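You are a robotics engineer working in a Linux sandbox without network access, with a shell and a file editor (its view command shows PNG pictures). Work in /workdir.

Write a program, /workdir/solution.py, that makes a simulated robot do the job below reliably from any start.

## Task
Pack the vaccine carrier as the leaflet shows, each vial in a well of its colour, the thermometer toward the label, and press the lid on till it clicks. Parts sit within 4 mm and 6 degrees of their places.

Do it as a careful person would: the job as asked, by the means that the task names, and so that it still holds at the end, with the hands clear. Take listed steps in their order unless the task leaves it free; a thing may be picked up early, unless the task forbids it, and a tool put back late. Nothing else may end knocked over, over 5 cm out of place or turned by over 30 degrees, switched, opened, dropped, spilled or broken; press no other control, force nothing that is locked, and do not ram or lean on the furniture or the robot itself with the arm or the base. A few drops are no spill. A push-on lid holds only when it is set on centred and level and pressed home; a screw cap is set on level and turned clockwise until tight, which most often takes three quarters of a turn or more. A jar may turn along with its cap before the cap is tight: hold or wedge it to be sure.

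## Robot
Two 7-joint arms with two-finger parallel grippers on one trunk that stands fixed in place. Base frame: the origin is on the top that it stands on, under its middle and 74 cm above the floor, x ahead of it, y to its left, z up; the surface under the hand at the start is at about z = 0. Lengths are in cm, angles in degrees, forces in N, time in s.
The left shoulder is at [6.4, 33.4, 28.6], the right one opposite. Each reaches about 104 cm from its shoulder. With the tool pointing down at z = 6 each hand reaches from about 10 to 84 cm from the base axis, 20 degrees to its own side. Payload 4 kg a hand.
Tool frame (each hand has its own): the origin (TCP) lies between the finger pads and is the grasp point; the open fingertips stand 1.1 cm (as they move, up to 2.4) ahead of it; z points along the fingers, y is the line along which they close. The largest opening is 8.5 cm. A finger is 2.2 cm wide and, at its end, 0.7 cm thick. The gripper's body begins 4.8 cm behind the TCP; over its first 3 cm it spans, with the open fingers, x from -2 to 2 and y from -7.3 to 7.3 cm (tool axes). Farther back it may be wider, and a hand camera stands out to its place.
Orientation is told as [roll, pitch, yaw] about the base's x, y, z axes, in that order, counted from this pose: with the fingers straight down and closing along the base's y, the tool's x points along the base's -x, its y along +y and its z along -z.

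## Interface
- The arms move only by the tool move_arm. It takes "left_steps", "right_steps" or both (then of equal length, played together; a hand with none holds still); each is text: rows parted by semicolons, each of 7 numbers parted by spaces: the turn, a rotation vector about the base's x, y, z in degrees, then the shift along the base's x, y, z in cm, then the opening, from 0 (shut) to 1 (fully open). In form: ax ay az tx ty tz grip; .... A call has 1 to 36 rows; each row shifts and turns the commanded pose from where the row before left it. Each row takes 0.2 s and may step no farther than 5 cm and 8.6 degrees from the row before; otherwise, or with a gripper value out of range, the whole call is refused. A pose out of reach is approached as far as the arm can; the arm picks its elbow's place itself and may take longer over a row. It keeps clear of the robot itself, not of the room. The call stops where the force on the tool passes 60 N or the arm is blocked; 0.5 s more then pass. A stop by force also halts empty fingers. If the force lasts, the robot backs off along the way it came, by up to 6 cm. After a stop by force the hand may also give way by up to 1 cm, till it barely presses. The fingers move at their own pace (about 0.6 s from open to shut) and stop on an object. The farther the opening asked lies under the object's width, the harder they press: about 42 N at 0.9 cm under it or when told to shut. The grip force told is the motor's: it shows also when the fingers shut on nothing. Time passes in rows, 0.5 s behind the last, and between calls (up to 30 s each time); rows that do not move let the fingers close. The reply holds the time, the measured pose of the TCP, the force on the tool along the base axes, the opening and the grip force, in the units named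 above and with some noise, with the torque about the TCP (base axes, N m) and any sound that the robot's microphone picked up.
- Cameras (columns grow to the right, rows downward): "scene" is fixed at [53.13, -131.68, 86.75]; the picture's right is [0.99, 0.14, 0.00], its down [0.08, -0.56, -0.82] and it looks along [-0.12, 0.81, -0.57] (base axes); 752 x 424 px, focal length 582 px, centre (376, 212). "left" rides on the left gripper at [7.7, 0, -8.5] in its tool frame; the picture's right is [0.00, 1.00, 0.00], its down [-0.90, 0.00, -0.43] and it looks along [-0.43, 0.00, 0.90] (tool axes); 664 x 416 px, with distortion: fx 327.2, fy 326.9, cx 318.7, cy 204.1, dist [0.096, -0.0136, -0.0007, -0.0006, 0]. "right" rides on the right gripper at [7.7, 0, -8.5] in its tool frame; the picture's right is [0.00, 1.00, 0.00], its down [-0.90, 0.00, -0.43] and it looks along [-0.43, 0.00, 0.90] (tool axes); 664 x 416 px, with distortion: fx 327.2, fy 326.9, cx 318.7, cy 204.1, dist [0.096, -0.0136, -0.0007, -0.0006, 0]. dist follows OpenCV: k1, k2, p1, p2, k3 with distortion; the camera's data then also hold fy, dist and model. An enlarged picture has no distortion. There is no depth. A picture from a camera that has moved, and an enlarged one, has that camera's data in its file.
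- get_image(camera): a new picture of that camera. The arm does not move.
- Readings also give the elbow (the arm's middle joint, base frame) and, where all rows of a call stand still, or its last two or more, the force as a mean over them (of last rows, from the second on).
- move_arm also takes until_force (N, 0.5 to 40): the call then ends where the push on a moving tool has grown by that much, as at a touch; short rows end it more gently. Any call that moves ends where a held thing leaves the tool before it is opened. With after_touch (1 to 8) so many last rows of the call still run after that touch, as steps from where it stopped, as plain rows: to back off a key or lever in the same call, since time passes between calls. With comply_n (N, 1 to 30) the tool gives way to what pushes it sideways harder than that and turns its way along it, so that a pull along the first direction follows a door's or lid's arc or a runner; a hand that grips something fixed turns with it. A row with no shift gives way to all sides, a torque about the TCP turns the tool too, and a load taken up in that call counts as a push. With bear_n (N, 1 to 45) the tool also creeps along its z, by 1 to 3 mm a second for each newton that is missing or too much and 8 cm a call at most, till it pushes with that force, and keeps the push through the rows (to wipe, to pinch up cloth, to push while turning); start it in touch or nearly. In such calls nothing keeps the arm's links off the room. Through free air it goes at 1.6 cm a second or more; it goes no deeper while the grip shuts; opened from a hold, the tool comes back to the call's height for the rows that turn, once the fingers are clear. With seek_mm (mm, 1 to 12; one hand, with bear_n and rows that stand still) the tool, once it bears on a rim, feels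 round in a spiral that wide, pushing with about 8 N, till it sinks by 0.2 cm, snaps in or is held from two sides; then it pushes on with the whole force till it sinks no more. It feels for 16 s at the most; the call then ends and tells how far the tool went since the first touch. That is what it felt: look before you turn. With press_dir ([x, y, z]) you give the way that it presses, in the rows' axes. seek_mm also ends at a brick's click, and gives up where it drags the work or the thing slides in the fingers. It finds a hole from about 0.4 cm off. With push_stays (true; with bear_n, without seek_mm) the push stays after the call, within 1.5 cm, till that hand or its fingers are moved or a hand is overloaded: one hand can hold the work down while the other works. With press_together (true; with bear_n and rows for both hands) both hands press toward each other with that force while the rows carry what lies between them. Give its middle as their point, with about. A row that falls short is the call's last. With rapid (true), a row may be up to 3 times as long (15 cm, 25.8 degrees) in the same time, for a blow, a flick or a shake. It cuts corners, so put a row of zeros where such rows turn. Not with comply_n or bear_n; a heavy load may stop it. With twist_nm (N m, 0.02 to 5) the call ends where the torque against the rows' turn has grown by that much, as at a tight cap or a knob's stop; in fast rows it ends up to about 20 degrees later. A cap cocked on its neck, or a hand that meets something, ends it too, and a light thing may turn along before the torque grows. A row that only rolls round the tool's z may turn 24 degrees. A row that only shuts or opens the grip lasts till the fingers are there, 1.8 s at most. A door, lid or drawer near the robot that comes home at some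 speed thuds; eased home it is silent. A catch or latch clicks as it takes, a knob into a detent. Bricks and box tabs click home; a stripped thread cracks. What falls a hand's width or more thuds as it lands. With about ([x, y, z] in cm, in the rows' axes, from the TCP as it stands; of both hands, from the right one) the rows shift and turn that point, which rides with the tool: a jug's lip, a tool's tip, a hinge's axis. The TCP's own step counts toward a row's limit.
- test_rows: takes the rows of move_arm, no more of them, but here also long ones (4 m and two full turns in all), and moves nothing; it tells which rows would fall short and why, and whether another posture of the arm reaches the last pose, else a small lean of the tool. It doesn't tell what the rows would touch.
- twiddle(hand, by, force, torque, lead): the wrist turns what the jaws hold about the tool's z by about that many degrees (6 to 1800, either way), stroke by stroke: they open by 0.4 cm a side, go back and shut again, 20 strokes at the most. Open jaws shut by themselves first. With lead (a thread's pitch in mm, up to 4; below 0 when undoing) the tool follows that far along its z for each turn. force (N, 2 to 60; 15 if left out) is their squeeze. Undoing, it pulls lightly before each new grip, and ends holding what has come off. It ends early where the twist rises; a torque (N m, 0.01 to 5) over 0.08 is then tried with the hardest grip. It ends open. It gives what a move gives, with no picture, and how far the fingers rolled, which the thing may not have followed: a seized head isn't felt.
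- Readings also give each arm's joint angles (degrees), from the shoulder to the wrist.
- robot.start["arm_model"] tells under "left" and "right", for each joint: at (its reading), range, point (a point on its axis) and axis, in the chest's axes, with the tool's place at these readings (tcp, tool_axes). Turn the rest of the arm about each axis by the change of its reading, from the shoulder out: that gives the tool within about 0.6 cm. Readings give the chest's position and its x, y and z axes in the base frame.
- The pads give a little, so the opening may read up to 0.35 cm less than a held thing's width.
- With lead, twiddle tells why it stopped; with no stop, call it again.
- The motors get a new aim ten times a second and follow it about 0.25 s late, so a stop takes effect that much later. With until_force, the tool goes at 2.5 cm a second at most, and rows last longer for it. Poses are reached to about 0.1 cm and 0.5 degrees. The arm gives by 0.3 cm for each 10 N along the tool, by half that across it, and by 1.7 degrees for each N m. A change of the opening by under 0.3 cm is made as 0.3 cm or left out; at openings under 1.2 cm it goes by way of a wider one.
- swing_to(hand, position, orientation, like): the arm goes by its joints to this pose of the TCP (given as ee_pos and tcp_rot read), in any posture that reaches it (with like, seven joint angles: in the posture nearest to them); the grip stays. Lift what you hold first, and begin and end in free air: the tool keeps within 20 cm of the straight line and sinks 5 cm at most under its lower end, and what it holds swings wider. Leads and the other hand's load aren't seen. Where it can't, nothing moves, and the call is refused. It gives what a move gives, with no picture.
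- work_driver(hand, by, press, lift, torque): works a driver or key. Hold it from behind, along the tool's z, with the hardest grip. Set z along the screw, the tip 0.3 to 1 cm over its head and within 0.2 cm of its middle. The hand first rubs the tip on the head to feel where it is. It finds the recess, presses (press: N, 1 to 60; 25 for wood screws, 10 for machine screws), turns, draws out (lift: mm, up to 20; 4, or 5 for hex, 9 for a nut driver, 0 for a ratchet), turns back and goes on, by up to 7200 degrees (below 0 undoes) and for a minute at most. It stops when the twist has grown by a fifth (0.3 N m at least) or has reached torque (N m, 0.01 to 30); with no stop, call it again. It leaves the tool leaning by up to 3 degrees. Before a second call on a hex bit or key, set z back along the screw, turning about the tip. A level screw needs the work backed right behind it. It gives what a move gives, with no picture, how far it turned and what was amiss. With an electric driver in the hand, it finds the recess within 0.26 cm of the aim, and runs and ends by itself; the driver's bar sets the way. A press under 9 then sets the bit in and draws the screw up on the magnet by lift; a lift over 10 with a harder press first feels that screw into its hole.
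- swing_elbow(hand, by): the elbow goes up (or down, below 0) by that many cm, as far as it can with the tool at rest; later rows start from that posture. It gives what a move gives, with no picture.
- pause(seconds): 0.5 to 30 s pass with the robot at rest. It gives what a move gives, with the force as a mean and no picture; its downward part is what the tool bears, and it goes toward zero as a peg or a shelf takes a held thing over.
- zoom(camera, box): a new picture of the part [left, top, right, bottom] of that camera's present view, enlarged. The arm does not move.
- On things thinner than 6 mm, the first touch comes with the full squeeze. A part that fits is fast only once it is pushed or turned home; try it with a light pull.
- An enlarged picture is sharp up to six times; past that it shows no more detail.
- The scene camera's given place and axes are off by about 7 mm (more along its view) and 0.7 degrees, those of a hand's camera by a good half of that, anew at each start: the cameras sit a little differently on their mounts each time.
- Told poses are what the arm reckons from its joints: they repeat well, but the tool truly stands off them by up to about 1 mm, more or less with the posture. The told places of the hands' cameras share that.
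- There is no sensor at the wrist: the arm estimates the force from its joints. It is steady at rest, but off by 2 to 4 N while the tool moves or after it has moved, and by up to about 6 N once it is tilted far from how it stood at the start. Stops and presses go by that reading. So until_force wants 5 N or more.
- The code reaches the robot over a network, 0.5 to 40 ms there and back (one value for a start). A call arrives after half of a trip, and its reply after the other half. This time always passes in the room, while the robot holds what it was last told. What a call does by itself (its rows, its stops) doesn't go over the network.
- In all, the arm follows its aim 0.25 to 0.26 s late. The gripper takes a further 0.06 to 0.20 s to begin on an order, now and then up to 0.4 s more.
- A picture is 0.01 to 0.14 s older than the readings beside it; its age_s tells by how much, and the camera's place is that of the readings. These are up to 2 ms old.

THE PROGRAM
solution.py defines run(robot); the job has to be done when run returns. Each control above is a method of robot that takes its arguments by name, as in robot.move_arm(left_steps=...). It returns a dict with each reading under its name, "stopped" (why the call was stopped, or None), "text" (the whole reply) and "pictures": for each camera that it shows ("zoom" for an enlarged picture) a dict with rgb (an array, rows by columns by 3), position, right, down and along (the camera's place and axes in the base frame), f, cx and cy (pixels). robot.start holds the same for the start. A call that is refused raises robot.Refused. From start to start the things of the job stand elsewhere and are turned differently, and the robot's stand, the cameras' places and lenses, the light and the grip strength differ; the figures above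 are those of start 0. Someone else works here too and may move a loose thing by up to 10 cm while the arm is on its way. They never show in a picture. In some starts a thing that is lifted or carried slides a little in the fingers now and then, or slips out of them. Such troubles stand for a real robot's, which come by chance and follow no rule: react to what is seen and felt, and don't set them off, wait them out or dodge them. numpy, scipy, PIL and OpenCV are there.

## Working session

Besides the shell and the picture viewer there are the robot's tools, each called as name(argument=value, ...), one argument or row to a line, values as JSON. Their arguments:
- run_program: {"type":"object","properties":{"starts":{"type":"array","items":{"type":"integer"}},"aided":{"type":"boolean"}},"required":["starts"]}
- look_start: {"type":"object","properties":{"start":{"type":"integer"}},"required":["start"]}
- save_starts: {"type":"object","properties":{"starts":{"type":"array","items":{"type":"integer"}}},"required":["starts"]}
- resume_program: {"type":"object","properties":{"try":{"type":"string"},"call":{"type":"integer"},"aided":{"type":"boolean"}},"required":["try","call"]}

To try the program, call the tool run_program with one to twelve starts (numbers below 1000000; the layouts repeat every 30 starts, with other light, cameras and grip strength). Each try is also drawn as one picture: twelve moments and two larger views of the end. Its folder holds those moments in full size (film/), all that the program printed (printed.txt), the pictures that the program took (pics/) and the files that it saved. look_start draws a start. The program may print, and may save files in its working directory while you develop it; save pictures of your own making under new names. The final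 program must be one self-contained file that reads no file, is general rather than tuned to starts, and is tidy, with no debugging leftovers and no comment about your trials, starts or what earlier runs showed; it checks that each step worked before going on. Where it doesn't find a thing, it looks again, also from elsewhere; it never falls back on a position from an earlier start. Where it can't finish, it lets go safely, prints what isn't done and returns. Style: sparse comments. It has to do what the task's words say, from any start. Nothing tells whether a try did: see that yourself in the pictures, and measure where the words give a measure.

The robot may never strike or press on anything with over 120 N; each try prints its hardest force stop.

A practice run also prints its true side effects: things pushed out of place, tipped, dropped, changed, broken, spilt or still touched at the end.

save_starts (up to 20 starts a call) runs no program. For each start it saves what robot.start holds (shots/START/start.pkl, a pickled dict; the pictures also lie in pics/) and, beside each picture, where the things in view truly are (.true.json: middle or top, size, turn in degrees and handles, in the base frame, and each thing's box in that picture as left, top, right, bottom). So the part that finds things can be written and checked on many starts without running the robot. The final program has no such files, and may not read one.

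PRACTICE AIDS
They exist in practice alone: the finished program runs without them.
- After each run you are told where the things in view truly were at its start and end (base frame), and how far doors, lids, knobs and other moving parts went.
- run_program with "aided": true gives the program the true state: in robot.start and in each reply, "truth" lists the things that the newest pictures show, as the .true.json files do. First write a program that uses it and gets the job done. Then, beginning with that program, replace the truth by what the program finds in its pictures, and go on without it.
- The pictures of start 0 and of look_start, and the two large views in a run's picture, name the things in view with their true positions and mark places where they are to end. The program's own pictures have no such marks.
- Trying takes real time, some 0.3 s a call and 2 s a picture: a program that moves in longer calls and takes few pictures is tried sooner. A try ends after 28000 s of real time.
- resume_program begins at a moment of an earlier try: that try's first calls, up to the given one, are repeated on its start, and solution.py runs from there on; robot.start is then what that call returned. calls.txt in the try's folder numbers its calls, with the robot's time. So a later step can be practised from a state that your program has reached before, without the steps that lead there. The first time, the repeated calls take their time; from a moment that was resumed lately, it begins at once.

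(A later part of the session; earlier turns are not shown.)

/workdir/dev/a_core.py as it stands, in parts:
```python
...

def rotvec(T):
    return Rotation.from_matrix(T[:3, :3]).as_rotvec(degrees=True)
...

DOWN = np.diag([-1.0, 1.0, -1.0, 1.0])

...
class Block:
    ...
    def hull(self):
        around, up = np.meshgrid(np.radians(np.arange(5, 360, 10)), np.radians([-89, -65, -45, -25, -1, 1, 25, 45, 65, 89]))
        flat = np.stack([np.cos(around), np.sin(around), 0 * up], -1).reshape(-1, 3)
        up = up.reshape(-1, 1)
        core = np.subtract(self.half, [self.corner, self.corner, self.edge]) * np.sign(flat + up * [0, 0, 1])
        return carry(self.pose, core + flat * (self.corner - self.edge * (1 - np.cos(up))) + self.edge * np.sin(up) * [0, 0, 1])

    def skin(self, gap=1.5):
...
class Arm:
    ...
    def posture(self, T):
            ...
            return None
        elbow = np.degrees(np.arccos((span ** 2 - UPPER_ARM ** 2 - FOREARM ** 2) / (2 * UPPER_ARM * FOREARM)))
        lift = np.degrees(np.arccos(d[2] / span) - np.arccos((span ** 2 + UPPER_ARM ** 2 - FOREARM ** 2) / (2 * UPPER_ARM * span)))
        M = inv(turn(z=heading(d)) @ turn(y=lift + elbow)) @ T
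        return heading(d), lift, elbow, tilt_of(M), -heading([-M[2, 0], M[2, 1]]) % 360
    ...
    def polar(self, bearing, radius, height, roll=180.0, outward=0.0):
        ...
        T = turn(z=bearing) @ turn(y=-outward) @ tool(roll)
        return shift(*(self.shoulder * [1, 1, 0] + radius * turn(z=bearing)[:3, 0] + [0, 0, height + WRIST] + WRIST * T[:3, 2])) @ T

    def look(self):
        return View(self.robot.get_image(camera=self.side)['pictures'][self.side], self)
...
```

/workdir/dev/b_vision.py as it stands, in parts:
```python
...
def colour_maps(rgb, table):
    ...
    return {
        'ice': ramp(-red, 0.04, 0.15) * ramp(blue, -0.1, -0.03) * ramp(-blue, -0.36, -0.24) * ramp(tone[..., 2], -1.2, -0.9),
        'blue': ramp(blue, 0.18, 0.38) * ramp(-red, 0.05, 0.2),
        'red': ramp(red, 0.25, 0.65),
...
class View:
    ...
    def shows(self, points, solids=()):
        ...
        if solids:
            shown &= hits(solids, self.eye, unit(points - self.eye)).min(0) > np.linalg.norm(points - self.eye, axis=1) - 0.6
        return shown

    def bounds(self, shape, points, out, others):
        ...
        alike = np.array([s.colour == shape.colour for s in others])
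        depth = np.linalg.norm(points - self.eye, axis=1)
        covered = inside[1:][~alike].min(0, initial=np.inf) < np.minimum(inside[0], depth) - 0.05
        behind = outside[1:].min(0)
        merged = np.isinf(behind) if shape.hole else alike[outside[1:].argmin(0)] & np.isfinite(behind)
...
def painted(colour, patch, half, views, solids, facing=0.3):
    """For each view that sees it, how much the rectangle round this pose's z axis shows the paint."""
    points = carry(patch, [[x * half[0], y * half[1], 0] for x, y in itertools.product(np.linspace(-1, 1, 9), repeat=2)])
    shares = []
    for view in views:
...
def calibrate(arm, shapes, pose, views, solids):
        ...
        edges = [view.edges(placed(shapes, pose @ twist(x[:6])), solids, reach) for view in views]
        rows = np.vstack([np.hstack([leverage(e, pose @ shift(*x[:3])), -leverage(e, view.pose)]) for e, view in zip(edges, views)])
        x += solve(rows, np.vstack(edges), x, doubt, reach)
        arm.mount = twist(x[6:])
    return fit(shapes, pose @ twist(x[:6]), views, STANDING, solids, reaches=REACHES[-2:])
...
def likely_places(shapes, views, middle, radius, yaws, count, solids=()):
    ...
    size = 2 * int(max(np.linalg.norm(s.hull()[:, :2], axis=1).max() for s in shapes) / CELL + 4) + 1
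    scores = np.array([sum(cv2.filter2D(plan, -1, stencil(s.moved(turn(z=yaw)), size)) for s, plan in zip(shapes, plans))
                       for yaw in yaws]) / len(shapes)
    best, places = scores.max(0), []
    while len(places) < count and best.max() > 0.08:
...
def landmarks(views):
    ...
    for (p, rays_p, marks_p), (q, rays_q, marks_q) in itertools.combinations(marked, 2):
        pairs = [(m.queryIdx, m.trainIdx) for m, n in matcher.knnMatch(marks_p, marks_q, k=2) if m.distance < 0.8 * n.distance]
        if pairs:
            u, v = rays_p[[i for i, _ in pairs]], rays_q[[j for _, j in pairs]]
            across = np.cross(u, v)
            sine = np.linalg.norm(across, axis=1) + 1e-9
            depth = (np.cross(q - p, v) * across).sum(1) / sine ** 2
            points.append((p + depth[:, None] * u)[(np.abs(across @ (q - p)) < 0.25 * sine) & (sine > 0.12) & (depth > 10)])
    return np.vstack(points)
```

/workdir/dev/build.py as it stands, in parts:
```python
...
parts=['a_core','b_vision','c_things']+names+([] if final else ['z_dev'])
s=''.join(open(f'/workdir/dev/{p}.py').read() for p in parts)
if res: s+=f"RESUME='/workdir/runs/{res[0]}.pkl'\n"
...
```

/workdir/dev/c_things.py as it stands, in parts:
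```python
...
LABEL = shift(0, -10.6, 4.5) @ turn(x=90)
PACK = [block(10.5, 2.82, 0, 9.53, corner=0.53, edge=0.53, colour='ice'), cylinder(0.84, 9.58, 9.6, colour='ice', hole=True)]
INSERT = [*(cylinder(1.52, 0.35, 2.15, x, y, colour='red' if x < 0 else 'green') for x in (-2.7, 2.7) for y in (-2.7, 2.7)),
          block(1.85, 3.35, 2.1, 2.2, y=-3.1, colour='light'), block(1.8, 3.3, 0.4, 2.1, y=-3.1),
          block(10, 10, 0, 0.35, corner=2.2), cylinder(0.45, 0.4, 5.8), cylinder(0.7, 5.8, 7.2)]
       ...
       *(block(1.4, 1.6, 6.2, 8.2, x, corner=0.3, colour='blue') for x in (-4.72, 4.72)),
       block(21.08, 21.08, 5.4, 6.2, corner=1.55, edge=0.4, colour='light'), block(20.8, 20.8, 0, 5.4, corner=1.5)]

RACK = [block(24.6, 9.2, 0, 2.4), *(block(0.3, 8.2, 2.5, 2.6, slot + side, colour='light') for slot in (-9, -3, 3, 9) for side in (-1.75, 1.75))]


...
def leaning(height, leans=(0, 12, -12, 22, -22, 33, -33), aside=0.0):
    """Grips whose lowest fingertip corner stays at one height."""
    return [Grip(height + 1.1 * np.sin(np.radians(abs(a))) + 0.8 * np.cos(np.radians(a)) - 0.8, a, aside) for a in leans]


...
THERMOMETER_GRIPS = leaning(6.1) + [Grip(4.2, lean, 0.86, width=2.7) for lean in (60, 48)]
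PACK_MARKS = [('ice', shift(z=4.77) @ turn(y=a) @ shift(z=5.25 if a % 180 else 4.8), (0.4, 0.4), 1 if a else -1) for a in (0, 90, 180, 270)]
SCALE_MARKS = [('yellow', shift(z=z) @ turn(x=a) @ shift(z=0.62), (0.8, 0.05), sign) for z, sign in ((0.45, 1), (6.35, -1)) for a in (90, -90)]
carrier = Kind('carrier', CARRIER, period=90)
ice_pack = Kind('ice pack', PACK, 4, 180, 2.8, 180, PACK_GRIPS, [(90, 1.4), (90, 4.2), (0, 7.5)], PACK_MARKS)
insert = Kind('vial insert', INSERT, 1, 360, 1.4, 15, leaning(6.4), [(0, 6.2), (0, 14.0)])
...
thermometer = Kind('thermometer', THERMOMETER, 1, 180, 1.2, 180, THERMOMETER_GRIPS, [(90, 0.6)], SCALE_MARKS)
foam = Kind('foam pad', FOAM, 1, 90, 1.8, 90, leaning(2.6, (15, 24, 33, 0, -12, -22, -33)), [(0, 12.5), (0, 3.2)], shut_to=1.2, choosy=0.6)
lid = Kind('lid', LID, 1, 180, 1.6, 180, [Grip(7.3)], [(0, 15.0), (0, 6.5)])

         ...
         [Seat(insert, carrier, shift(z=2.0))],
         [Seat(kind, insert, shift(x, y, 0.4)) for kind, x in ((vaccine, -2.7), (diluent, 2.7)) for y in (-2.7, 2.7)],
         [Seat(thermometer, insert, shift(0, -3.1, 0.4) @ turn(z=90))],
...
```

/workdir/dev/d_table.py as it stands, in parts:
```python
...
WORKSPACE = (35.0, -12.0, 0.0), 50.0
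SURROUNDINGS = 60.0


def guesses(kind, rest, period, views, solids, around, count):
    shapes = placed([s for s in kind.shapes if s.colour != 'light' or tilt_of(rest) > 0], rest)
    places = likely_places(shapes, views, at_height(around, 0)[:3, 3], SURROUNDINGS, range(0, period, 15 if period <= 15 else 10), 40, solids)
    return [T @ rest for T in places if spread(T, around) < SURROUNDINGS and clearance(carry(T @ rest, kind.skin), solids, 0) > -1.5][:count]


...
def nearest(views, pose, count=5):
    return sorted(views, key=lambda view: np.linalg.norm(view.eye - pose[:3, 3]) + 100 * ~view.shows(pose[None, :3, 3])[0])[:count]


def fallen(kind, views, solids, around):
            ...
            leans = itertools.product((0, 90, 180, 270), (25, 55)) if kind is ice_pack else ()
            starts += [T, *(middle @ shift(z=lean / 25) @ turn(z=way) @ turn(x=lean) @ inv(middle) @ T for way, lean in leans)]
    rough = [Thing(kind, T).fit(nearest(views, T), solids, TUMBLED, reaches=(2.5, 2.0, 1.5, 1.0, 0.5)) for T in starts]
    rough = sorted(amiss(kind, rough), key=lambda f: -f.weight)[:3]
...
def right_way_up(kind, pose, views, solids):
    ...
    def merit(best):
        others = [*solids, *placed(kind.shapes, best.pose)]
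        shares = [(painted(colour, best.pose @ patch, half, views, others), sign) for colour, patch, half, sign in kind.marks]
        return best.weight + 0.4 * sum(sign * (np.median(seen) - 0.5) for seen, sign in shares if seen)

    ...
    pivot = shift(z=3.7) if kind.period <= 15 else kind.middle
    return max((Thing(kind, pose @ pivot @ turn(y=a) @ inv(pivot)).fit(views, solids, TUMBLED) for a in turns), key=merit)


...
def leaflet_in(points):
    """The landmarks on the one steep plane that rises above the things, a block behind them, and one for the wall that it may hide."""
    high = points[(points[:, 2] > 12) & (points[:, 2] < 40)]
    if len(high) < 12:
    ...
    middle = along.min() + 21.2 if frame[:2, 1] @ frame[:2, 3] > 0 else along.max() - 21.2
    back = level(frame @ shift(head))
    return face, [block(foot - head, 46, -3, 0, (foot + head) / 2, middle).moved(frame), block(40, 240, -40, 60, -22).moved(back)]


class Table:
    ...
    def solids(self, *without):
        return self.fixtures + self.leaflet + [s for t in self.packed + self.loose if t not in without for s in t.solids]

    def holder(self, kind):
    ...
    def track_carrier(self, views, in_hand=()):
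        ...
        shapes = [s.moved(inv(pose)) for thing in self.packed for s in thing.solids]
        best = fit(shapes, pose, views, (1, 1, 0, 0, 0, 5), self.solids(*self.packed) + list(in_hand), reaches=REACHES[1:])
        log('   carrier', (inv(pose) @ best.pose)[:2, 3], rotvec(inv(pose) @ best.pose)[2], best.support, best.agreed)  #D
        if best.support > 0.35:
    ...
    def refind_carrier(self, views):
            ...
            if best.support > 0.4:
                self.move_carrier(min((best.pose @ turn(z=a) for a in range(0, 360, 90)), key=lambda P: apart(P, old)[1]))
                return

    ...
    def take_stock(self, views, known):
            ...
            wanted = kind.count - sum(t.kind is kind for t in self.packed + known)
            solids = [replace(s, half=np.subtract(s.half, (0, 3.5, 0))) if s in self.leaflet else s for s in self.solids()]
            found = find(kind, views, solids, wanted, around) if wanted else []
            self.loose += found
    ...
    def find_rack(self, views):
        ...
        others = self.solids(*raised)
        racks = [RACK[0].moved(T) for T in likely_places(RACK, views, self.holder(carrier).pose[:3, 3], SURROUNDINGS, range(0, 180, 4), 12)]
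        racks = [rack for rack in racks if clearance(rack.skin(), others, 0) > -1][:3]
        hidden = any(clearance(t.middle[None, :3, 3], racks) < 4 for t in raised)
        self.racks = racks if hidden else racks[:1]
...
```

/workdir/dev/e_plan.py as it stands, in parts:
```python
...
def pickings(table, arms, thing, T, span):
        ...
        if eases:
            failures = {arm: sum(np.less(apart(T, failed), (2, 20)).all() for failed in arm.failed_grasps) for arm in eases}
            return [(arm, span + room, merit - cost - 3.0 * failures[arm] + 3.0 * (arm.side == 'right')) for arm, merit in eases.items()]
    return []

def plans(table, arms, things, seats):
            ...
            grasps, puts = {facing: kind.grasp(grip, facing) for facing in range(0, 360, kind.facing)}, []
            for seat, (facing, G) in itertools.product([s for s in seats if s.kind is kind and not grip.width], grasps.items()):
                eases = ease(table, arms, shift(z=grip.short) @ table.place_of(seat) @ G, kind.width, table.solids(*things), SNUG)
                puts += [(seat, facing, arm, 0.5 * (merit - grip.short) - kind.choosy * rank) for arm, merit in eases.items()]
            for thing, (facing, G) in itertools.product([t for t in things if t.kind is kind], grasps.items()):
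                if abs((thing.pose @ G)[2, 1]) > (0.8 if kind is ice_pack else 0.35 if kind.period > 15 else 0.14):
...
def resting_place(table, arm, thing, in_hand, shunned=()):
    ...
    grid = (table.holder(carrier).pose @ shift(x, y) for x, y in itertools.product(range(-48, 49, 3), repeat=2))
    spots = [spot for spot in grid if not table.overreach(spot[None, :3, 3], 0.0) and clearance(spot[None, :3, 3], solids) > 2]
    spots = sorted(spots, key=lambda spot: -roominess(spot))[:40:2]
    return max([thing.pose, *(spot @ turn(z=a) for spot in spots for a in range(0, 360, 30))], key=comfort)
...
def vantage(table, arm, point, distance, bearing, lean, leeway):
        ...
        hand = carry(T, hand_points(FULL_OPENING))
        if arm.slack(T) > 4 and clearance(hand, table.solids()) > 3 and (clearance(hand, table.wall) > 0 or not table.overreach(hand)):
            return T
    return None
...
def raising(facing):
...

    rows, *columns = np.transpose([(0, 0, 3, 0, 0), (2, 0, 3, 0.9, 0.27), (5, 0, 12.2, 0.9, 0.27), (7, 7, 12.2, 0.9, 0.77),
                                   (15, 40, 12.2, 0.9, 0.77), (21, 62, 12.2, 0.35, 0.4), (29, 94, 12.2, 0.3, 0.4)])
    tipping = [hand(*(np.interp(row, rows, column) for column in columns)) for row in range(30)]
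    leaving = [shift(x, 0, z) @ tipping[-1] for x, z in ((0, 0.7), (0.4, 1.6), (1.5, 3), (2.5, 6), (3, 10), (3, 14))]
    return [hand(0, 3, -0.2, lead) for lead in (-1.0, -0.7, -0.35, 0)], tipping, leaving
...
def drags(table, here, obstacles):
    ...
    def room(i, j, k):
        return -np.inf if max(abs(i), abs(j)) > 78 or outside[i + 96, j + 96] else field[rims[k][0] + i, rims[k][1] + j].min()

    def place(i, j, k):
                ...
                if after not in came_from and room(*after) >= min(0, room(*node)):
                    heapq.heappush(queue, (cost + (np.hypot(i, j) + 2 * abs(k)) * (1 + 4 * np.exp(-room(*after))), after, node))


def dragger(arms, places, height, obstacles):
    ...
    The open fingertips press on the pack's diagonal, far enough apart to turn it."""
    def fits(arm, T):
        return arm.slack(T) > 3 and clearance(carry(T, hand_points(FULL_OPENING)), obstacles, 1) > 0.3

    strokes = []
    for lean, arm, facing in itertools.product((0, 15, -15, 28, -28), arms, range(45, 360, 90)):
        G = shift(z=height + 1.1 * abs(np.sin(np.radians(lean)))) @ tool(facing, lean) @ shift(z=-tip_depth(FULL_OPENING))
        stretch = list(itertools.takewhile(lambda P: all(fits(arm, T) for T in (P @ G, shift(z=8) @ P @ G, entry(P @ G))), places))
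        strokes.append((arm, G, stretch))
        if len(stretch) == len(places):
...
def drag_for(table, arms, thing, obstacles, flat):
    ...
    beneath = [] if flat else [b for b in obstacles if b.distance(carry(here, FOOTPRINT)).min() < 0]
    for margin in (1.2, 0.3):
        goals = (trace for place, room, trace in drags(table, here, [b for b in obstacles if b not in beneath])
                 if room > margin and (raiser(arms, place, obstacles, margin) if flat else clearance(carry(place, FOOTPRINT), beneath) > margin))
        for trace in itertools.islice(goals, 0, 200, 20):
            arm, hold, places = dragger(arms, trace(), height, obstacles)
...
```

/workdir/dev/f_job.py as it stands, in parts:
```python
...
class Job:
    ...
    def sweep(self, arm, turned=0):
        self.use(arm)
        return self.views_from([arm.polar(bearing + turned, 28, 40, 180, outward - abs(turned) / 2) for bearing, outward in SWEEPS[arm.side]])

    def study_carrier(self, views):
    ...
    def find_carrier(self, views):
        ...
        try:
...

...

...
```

```bash
cd /workdir/dev; cp a_core.py b_vision.py c_things.py d_table.py e_plan.py f_job.py bak3/; cat > /tmp/e4.py <<'EOF'
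import sys; sys.path.insert(0,'/workdir/dev')
from ed import sub
f='a_core.py'
sub(f,"""        around, up = np.meshgrid(np.radians(np.arange(5, 360, 10)), np.radians([-89, -65, -45, -25, -1, 1, 25, 45, 65, 89]))
""","""        around, up = np.radians(np.meshgrid(np.arange(5, 360, 10), [-89, -65, -45, -25, -1, 1, 25, 45, 65, 89]))
""")
sub(f,"""        return carry(self.pose, core + flat * (self.corner - self.edge * (1 - np.cos(up))) + self.edge * np.sin(up) * [0, 0, 1])
""","""        rounding = flat * (self.corner - self.edge * (1 - np.cos(up))) + self.edge * np.sin(up) * [0, 0, 1]
        return carry(self.pose, core + rounding)
""")
sub(f,"""        elbow = np.degrees(np.arccos((span ** 2 - UPPER_ARM ** 2 - FOREARM ** 2) / (2 * UPPER_ARM * FOREARM)))
        lift = np.degrees(np.arccos(d[2] / span) - np.arccos((span ** 2 + UPPER_ARM ** 2 - FOREARM ** 2) / (2 * UPPER_ARM * span)))
""","""        elbow = 180 - included_angle(UPPER_ARM, FOREARM, span)
        lift = np.degrees(np.arccos(d[2] / span)) - included_angle(UPPER_ARM, span, FOREARM)
""")
sub(f,"""def rotvec(T):""","""def included_angle(a, b, opposite):
    return np.degrees(np.arccos((a ** 2 + b ** 2 - opposite ** 2) / (2 * a * b)))


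def rotvec(T):""")
sub(f,"""        return shift(*(self.shoulder * [1, 1, 0] + radius * turn(z=bearing)[:3, 0] + [0, 0, height + WRIST] + WRIST * T[:3, 2])) @ T
""","""        wrist = [*self.shoulder[:2], height + WRIST] + radius * turn(z=bearing)[:3, 0]
        return shift(*(wrist + WRIST * T[:3, 2])) @ T
""")
f='b_vision.py'
sub(f,"""        'ice': ramp(-red, 0.04, 0.15) * ramp(blue, -0.1, -0.03) * ramp(-blue, -0.36, -0.24) * ramp(tone[..., 2], -1.2, -0.9),
""","""        'ice': (ramp(-red, 0.04, 0.15) * ramp(blue, -0.1, -0.03) * ramp(-blue, -0.36, -0.24)
                * ramp(tone[..., 2], -1.2, -0.9)),
""")
sub(f,"""            shown &= hits(solids, self.eye, unit(points - self.eye)).min(0) > np.linalg.norm(points - self.eye, axis=1) - 0.6
""","""            depth = np.linalg.norm(points - self.eye, axis=1)
            shown &= hits(solids, self.eye, unit(points - self.eye)).min(0) > depth - 0.6
""")
sub(f,"""    points = carry(patch, [[x * half[0], y * half[1], 0] for x, y in itertools.product(np.linspace(-1, 1, 9), repeat=2)])
""","""    ticks = np.linspace(-1, 1, 9)
    points = carry(patch, [[x * half[0], y * half[1], 0] for x in ticks for y in ticks])
""")
sub(f,"""        rows = np.vstack([np.hstack([leverage(e, pose @ shift(*x[:3])), -leverage(e, view.pose)]) for e, view in zip(edges, views)])
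""","""        rows = np.vstack([np.hstack([leverage(e, pose @ shift(*x[:3])), -leverage(e, view.pose)])
                          for e, view in zip(edges, views)])
""")
sub(f,"""    scores = np.array([sum(cv2.filter2D(plan, -1, stencil(s.moved(turn(z=yaw)), size)) for s, plan in zip(shapes, plans))
                       for yaw in yaws]) / len(shapes)
""","""    scores = np.array([sum(cv2.filter2D(plan, -1, stencil(shape.moved(turn(z=yaw)), size))
                           for shape, plan in zip(shapes, plans)) for yaw in yaws]) / len(shapes)
""")
sub(f,"""        pairs = [(m.queryIdx, m.trainIdx) for m, n in matcher.knnMatch(marks_p, marks_q, k=2) if m.distance < 0.8 * n.distance]
        if pairs:
            u, v = rays_p[[i for i, _ in pairs]], rays_q[[j for _, j in pairs]]
""","""        pairs = [m for m, n in matcher.knnMatch(marks_p, marks_q, k=2) if m.distance < 0.8 * n.distance]
        if pairs:
            u, v = rays_p[[m.queryIdx for m in pairs]], rays_q[[m.trainIdx for m in pairs]]
""")
sub(f,"""            points.append((p + depth[:, None] * u)[(np.abs(across @ (q - p)) < 0.25 * sine) & (sine > 0.12) & (depth > 10)])
""","""            meeting = (np.abs(across @ (q - p)) < 0.25 * sine) & (sine > 0.12) & (depth > 10)
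            points.append((p + depth[:, None] * u)[meeting])
""")
f='c_things.py'
sub(f,"colour='ice'), cylinder(0.84","colour='ice'),\n        cylinder(0.84")
sub(f,"""INSERT = [*(cylinder(1.52, 0.35, 2.15, x, y, colour='red' if x < 0 else 'green') for x in (-2.7, 2.7) for y in (-2.7, 2.7)),
""","""WELLS = [(x, y, colour) for x, colour in ((-2.7, 'red'), (2.7, 'green')) for y in (-2.7, 2.7)]
INSERT = [*(cylinder(1.52, 0.35, 2.15, x, y, colour=colour) for x, y, colour in WELLS),
""")
sub(f,"[Seat(kind, insert, shift(x, y, 0.4)) for kind, x in ((vaccine, -2.7), (diluent, 2.7)) for y in (-2.7, 2.7)]","[Seat(vaccine if colour == 'red' else diluent, insert, shift(x, y, 0.4)) for x, y, colour in WELLS]")
sub(f,"""corner=1.5)]

RACK = [block(24.6, 9.2, 0, 2.4), *(block(0.3, 8.2, 2.5, 2.6, slot + side, colour='light') for slot in (-9, -3, 3, 9) for side in (-1.75, 1.75))]
""","""corner=1.5)]
RACK = [block(24.6, 9.2, 0, 2.4),
        *(block(0.3, 8.2, 2.5, 2.6, slot + side, colour='light') for slot in (-9, -3, 3, 9) for side in (-1.75, 1.75))]
""")
sub(f,"""    return [Grip(height + 1.1 * np.sin(np.radians(abs(a))) + 0.8 * np.cos(np.radians(a)) - 0.8, a, aside) for a in leans]
""","""    return [Grip(height + 1.1 * np.sin(a) + 0.8 * np.cos(a) - 0.8, lean, aside)
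            for lean, a in zip(leans, np.radians(np.abs(leans)))]
""")
sub(f,"1 if a else -1) for a in","1 if a else -1)\n              for a in")
sub(f,"(0.8, 0.05), sign) for z, sign","(0.8, 0.05), sign)\n               for z, sign")
sub(f,"""foam = Kind('foam pad', FOAM, 1, 90, 1.8, 90, leaning(2.6, (15, 24, 33, 0, -12, -22, -33)), [(0, 12.5), (0, 3.2)], shut_to=1.2, choosy=0.6)
""","""foam = Kind('foam pad', FOAM, 1, 90, 1.8, 90, FOAM_GRIPS, [(0, 12.5), (0, 3.2)], shut_to=1.2, choosy=0.6)
""")
sub(f,"PACK_MARKS = [","FOAM_GRIPS = leaning(2.6, (15, 24, 33, 0, -12, -22, -33))\nPACK_MARKS = [")
sub(f,"for a in (90, -90)]\ncarrier = ","for a in (90, -90)]\n\ncarrier = ")
f='d_table.py'
sub(f,"""    places = likely_places(shapes, views, at_height(around, 0)[:3, 3], SURROUNDINGS, range(0, period, 15 if period <= 15 else 10), 40, solids)
    return [T @ rest for T in places if spread(T, around) < SURROUNDINGS and clearance(carry(T @ rest, kind.skin), solids, 0) > -1.5][:count]
""","""    yaws = range(0, period, 15 if period <= 15 else 10)
    places = likely_places(shapes, views, at_height(around, 0)[:3, 3], SURROUNDINGS, yaws, 40, solids)
    poses = [T @ rest for T in places if spread(T, around) < SURROUNDINGS]
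    return [T for T in poses if clearance(carry(T, kind.skin), solids, 0) > -1.5][:count]
""")
sub(f,"""    return sorted(views, key=lambda view: np.linalg.norm(view.eye - pose[:3, 3]) + 100 * ~view.shows(pose[None, :3, 3])[0])[:count]
""","""    point = pose[None, :3, 3]
    return sorted(views, key=lambda view: (not view.shows(point)[0], np.linalg.norm(view.eye - point)))[:count]
""")
sub(f,"""            starts += [T, *(middle @ shift(z=lean / 25) @ turn(z=way) @ turn(x=lean) @ inv(middle) @ T for way, lean in leans)]
""","""            tilts = [shift(z=lean / 25) @ turn(z=toward) @ turn(x=lean) for toward, lean in leans]
            starts += [T, *(middle @ tilt @ inv(middle) @ T for tilt in tilts)]
""")
sub(f,"views, others), sign) for colour, patch","views, others), sign)\n                  for colour, patch")
sub(f,"""    return max((Thing(kind, pose @ pivot @ turn(y=a) @ inv(pivot)).fit(views, solids, TUMBLED) for a in turns), key=merit)
""","""    poses = [pose @ pivot @ turn(y=a) @ inv(pivot) for a in turns]
    return max((Thing(kind, T).fit(views, solids, TUMBLED) for T in poses), key=merit)
""")
sub(f,"above the things, a block behind them, and one for the wall that it may hide.","above the things, a block behind them, and one\n    for the wall that it may hide.")
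sub(f,"""    back = level(frame @ shift(head))
    return face, [block(foot - head, 46, -3, 0, (foot + head) / 2, middle).moved(frame), block(40, 240, -40, 60, -22).moved(back)]
""","""    leaflet = block(foot - head, 46, -3, 0, (foot + head) / 2, middle).moved(frame)
    return face, [leaflet, block(40, 240, -40, 60, -22).moved(level(frame @ shift(head)))]
""")
sub(f,"""        return self.fixtures + self.leaflet + [s for t in self.packed + self.loose if t not in without for s in t.solids]
""","""        things = [t for t in self.packed + self.loose if t not in without]
        return self.fixtures + self.leaflet + [s for t in things for s in t.solids]
""")
sub(f,"""        best = fit(shapes, pose, views, (1, 1, 0, 0, 0, 5), self.solids(*self.packed) + list(in_hand), reaches=REACHES[1:])
""","""        others = self.solids(*self.packed) + list(in_hand)
        best = fit(shapes, pose, views, (1, 1, 0, 0, 0, 5), others, reaches=REACHES[1:])
""")
sub(f,"""                self.move_carrier(min((best.pose @ turn(z=a) for a in range(0, 360, 90)), key=lambda P: apart(P, old)[1]))
""","""                self.move_carrier(min(quarter_turns(best.pose), key=lambda P: apart(P, old)[1]))
""")
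sub('a_core.py',"DOWN = np.diag","def quarter_turns(T):\n    return [T @ turn(z=a) for a in range(0, 360, 90)]\n\n\nDOWN = np.diag")
sub(f,"""            solids = [replace(s, half=np.subtract(s.half, (0, 3.5, 0))) if s in self.leaflet else s for s in self.solids()]
""","""            solids = [replace(s, half=np.subtract(s.half, LEAFLET_DOUBT)) if s in self.leaflet else s
                      for s in self.solids()]
""")
sub(f,"SURROUNDINGS = 60.0\n","SURROUNDINGS = 60.0\nLEAFLET_DOUBT = (0, 3.5, 0)\n")
sub(f,"""        racks = [RACK[0].moved(T) for T in likely_places(RACK, views, self.holder(carrier).pose[:3, 3], SURROUNDINGS, range(0, 180, 4), 12)]
        racks = [rack for rack in racks if clearance(rack.skin(), others, 0) > -1][:3]
""","""        places = likely_places(RACK, views, self.holder(carrier).pose[:3, 3], SURROUNDINGS, range(0, 180, 4), 12)
        racks = [rack for rack in map(RACK[0].moved, places) if clearance(rack.skin(), others, 0) > -1][:3]
""")
f='e_plan.py'
sub(f,"""            failures = {arm: sum(np.less(apart(T, failed), (2, 20)).all() for failed in arm.failed_grasps) for arm in eases}
            return [(arm, span + room, merit - cost - 3.0 * failures[arm] + 3.0 * (arm.side == 'right')) for arm, merit in eases.items()]
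""","""            return [(arm, span + room, merit - cost - 3.0 * arm.failures_at(T) + 3.0 * (arm.side == 'right'))
                    for arm, merit in eases.items()]
""")
sub('a_core.py',"    def look(self):","""    def failures_at(self, grasp):
        return sum(np.less(apart(grasp, failed), (2, 20)).all() for failed in self.failed_grasps)

    def look(self):""")
sub(f,"""            for seat, (facing, G) in itertools.product([s for s in seats if s.kind is kind and not grip.width], grasps.items()):
                eases = ease(table, arms, shift(z=grip.short) @ table.place_of(seat) @ G, kind.width, table.solids(*things), SNUG)
                puts += [(seat, facing, arm, 0.5 * (merit - grip.short) - kind.choosy * rank) for arm, merit in eases.items()]
""","""            fitting = [seat for seat in seats if seat.kind is kind and not grip.width]
            for seat, (facing, G) in itertools.product(fitting, grasps.items()):
                put = shift(z=grip.short) @ table.place_of(seat) @ G
                puts += [(seat, facing, arm, 0.5 * (merit - grip.short) - kind.choosy * rank)
                         for arm, merit in ease(table, arms, put, kind.width, table.solids(*things), SNUG).items()]
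""")
sub(f,"""    spots = [spot for spot in grid if not table.overreach(spot[None, :3, 3], 0.0) and clearance(spot[None, :3, 3], solids) > 2]
""","""    spots = [T for T in grid if not table.overreach(T[None, :3, 3], 0.0) and clearance(T[None, :3, 3], solids) > 2]
""")
sub(f,"""        if arm.slack(T) > 4 and clearance(hand, table.solids()) > 3 and (clearance(hand, table.wall) > 0 or not table.overreach(hand)):
""","""        off_the_wall = clearance(hand, table.wall) > 0 or not table.overreach(hand)
        if arm.slack(T) > 4 and clearance(hand, table.solids()) > 3 and off_the_wall:
""")
sub(f,"""    rows, *columns = np.transpose([(0, 0, 3, 0, 0), (2, 0, 3, 0.9, 0.27), (5, 0, 12.2, 0.9, 0.27), (7, 7, 12.2, 0.9, 0.77),
                                   (15, 40, 12.2, 0.9, 0.77), (21, 62, 12.2, 0.35, 0.4), (29, 94, 12.2, 0.3, 0.4)])
""","""    rows, *columns = np.transpose([
        (0, 0, 3, 0, 0), (2, 0, 3, 0.9, 0.27), (5, 0, 12.2, 0.9, 0.27), (7, 7, 12.2, 0.9, 0.77),
        (15, 40, 12.2, 0.9, 0.77), (21, 62, 12.2, 0.35, 0.4), (29, 94, 12.2, 0.3, 0.4)])
""")
sub(f,"""        return -np.inf if max(abs(i), abs(j)) > 78 or outside[i + 96, j + 96] else field[rims[k][0] + i, rims[k][1] + j].min()
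""","""        if max(abs(i), abs(j)) > 78 or outside[i + 96, j + 96]:
            return -np.inf
        return field[rims[k][0] + i, rims[k][1] + j].min()
""")
sub(f,"""                    heapq.heappush(queue, (cost + (np.hypot(i, j) + 2 * abs(k)) * (1 + 4 * np.exp(-room(*after))), after, node))
""","""                    effort = (np.hypot(i, j) + 2 * abs(k)) * (1 + 4 * np.exp(-room(*after)))
                    heapq.heappush(queue, (cost + effort, after, node))
""")
sub(f,"""    def fits(arm, T):
        return arm.slack(T) > 3 and clearance(carry(T, hand_points(FULL_OPENING)), obstacles, 1) > 0.3
""","""    def free(arm, G, place):
        return all(arm.slack(T) > 3 and clearance(carry(T, hand_points(FULL_OPENING)), obstacles, 1) > 0.3
                   for T in (place @ G, shift(z=8) @ place @ G, entry(place @ G)))
""")
sub(f,"""        G = shift(z=height + 1.1 * abs(np.sin(np.radians(lean)))) @ tool(facing, lean) @ shift(z=-tip_depth(FULL_OPENING))
        stretch = list(itertools.takewhile(lambda P: all(fits(arm, T) for T in (P @ G, shift(z=8) @ P @ G, entry(P @ G))), places))
""","""        tips = shift(z=height + 1.1 * abs(np.sin(np.radians(lean)))) @ tool(facing, lean)
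        G = tips @ shift(z=-tip_depth(FULL_OPENING))
        stretch = list(itertools.takewhile(partial(free, arm, G), places))
""")
sub(f,"""    for margin in (1.2, 0.3):
        goals = (trace for place, room, trace in drags(table, here, [b for b in obstacles if b not in beneath])
                 if room > margin and (raiser(arms, place, obstacles, margin) if flat else clearance(carry(place, FOOTPRINT), beneath) > margin))
""","""
    def serves(place, margin):
        return raiser(arms, place, obstacles, margin) if flat else clearance(carry(place, FOOTPRINT), beneath) > margin

    for margin in (1.2, 0.3):
        goals = (trace for place, room, trace in drags(table, here, [b for b in obstacles if b not in beneath])
                 if room > margin and serves(place, margin))
""")
f='f_job.py'
sub(f,"""        return self.views_from([arm.polar(bearing + turned, 28, 40, 180, outward - abs(turned) / 2) for bearing, outward in SWEEPS[arm.side]])
""","""        return self.views_from([arm.polar(bearing + turned, 28, 40, 180, outward - abs(turned) / 2)
                                for bearing, outward in SWEEPS[arm.side]])
""")
sub(f,"""        best = max((fit(CARRIER, T, views, STANDING, reaches=(2.0, *REACHES)) for T in places), key=lambda f: f.agreed.sum())
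        table.packed = [Thing(carrier, best.pose)]
""","""        fits = [fit(CARRIER, T, views, STANDING, reaches=(2.0, *REACHES)) for T in places]
        table.packed = [Thing(carrier, max(fits, key=lambda best: best.agreed.sum()).pose)]
""")
sub(f,"""            sides = [table.holder(carrier).pose @ turn(z=a) for a in range(0, 360, 90)]
            reds = [max(painted('red', side @ LABEL, (6, 2), views, table.solids(), facing=0.12), default=0) for side in sides]
""","""            sides = quarter_turns(table.holder(carrier).pose)
            reds = [max(painted('red', side @ LABEL, (6, 2), views, table.solids(), facing=0.12), default=0)
                    for side in sides]
""")
sub(f,"""            gone = [t for t in before if t.kind in missing and all(spread(t.pose, other.pose) > 1.5 for other in table.loose)]
""","""            gone = [t for t in before if t.kind in missing and all(spread(t.pose, u.pose) > 1.5 for u in table.loose)]
""")
sub(f,"""        self.must(arm.settle(backed(grasp, rise)) or arm.line(grasp, step=0.5, until_force=8) or arm.settle(grasp, gap=0.08))
""","""        self.must(arm.settle(backed(grasp, rise)))
        self.must(arm.line(grasp, step=0.5, until_force=8) or arm.settle(grasp, gap=0.08))
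""")
sub(f,"""        return [replace(s, pose=shift(*-loss * s.pose[:3, 3]) @ s.pose, half=s.half * (1 - loss @ np.abs(s.pose[:3, :3]))) for s in kind.shapes]
""","""        return [replace(s, pose=shift(*-loss * s.pose[:3, 3]) @ s.pose,
                        half=s.half * (1 - loss @ np.abs(s.pose[:3, :3]))) for s in kind.shapes]
""")
sub(f,"""        doubt = {lid: (0, 0.5, 0, 0, 0, 5), foam: (0.2, 0.03, 0, 0, 0, 1)}.get(kind, (0.5, 0.5, 0, 0, 0, 5 * (kind.period > 15)))
        best = fit(self.gripped_shapes(kind, inv(plan.grasp)), thing.pose, [arm.look()], doubt, self.table.solids(thing),
                   shift(*thing.pose[:3, 3]) @ turn(z=yaw_of(arm.pose)), REACHES[1:])
""","""        doubts = {lid: (0, 0.5, 0, 0, 0, 5), foam: (0.2, 0.03, 0, 0, 0, 1)}
        doubt = doubts.get(kind, (0.5, 0.5, 0, 0, 0, 5 * (kind.period > 15)))
        shapes = self.gripped_shapes(kind, inv(plan.grasp))
        frame = shift(*thing.pose[:3, 3]) @ turn(z=yaw_of(arm.pose))
        best = fit(shapes, thing.pose, [arm.look()], doubt, self.table.solids(thing), frame, REACHES[1:])
""")
sub(f,"""        best = fit(shapes, arm.pose @ self.in_hand, [view], np.multiply(free, doubt), table.solids(), frame, REACHES[1:])
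        if best.support < 0.55:
            wider = fit(shapes, arm.pose @ self.in_hand, [view], np.multiply(free, (0.6, 0.3, 1.5, 2, 10, 2 * spin)), table.solids(), frame)
""","""        measure = partial(fit, shapes, arm.pose @ self.in_hand, [view], solids=table.solids(), frame=frame)
        best = measure(np.multiply(free, doubt), reaches=REACHES[1:])
        if best.support < 0.55:
            wider = measure(np.multiply(free, (0.6, 0.3, 1.5, 2, 10, 2 * spin)))
""")
sub(f,"""        others = sorted((t for t in self.table.loose if t.on_table), key=lambda other: clearance(skin, other.solids, 30))[:3]
        for other in sorted(others, key""","""        others = sorted((t for t in self.table.loose if t.on_table), key=lambda t: clearance(skin, t.solids, 30))
        for other in sorted(others[:3], key""")
sub(f,"""        else:
            raise Setback(f'the {things[0].kind.name} cannot be reached' if things else f'no {seats[0].kind.name} is to be seen')
""","""        elif things:
            raise Setback(f'the {things[0].kind.name} cannot be reached')
        else:
            raise Setback(f'no {seats[0].kind.name} is to be seen')
""")
EOF
python3 /tmp/e4.py && python3 build.py --final && awk 'length>120' ../solution.py; cat > unused.py <<'EOF'
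import ast,re,collections
src=open('/workdir/solution.py').read();T=ast.parse(src);n=collections.Counter(re.findall(r'[A-Za-z_]\w*',src))
print('once:',[k for k in {x.name for x in ast.walk(T) if isinstance(x,(ast.FunctionDef,ast.ClassDef))}|{x.id for x in ast.walk(T) if isinstance(x,ast.Name)}|{x.attr for x in ast.walk(T) if isinstance(x,ast.Attribute) and isinstance(x.ctx,ast.Store)}|{a.asname or a.name for x in ast.walk(T) if isinstance(x,(ast.Import,ast.ImportFrom)) for a in x.names} if n[k]==1 and k not in dir(__builtins__)])
for f in ast.walk(T):
    if isinstance(f,ast.FunctionDef):
        st={x.id for x in ast.walk(f) if isinstance(x,ast.Name) and isinstance(x.ctx,ast.Store)}|{a.arg for a in f.args.args};ld={x.id for x in ast.walk(f) if isinstance(x,ast.Name) and isinstance(x.ctx,ast.Load)}
        if st-ld-{'_','self'}: print(f.name,st-ld)
EOF
python3 unused.py; python3 build.py
```

```text
1758 lines
once: ['__post_init__', 'run']
align {'thing'}
1847 lines
```

```bash
cd /workdir/dev; python3 - <<'EOF'
from ed import sub
sub('f_job.py',"arm, table, thing, kind = self.arm, self.table, self.held, self.held.kind","arm, table, kind = self.arm, self.table, self.held.kind")
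sub('f_job.py',"except (Setback, self.arm.robot.Refused) as setback:","except (Setback, self.arm.robot.Refused) as setback:")
EOF
sed -i 's/;tb.vacated+=\[old\]\*(k is not ice_pack)//' t9.py; python3 t9.py 3 10; python3 t46.py 047_start35; python3 build.py
```

```text
3 16s wall 10.2 | 27 | 27 | 27 | vacc:r l-19 a0 r2.5 s14 t1.1 w15 | foam:l l15 a0 r3.0 s43 t4.9 w24
10 14s wall 1.0 | -19 | 19 | 10 | dilu:l l-19 a0 r1.6 s17 t2.0 w17
/job320.pkl [50.2  4.6] 140 None 
/job365.pkl [50.2  4.6] 140 drag left 6 [47.7  8.6] 170 lean 15 face -135 goal
/job401.pkl [48.1  8.6] 161 drag right 2 [48.1  8.6] 176 lean 0 face 45 goal
/job433.pkl [48.4  8.7] 168 tip_up 
1847 lines
```

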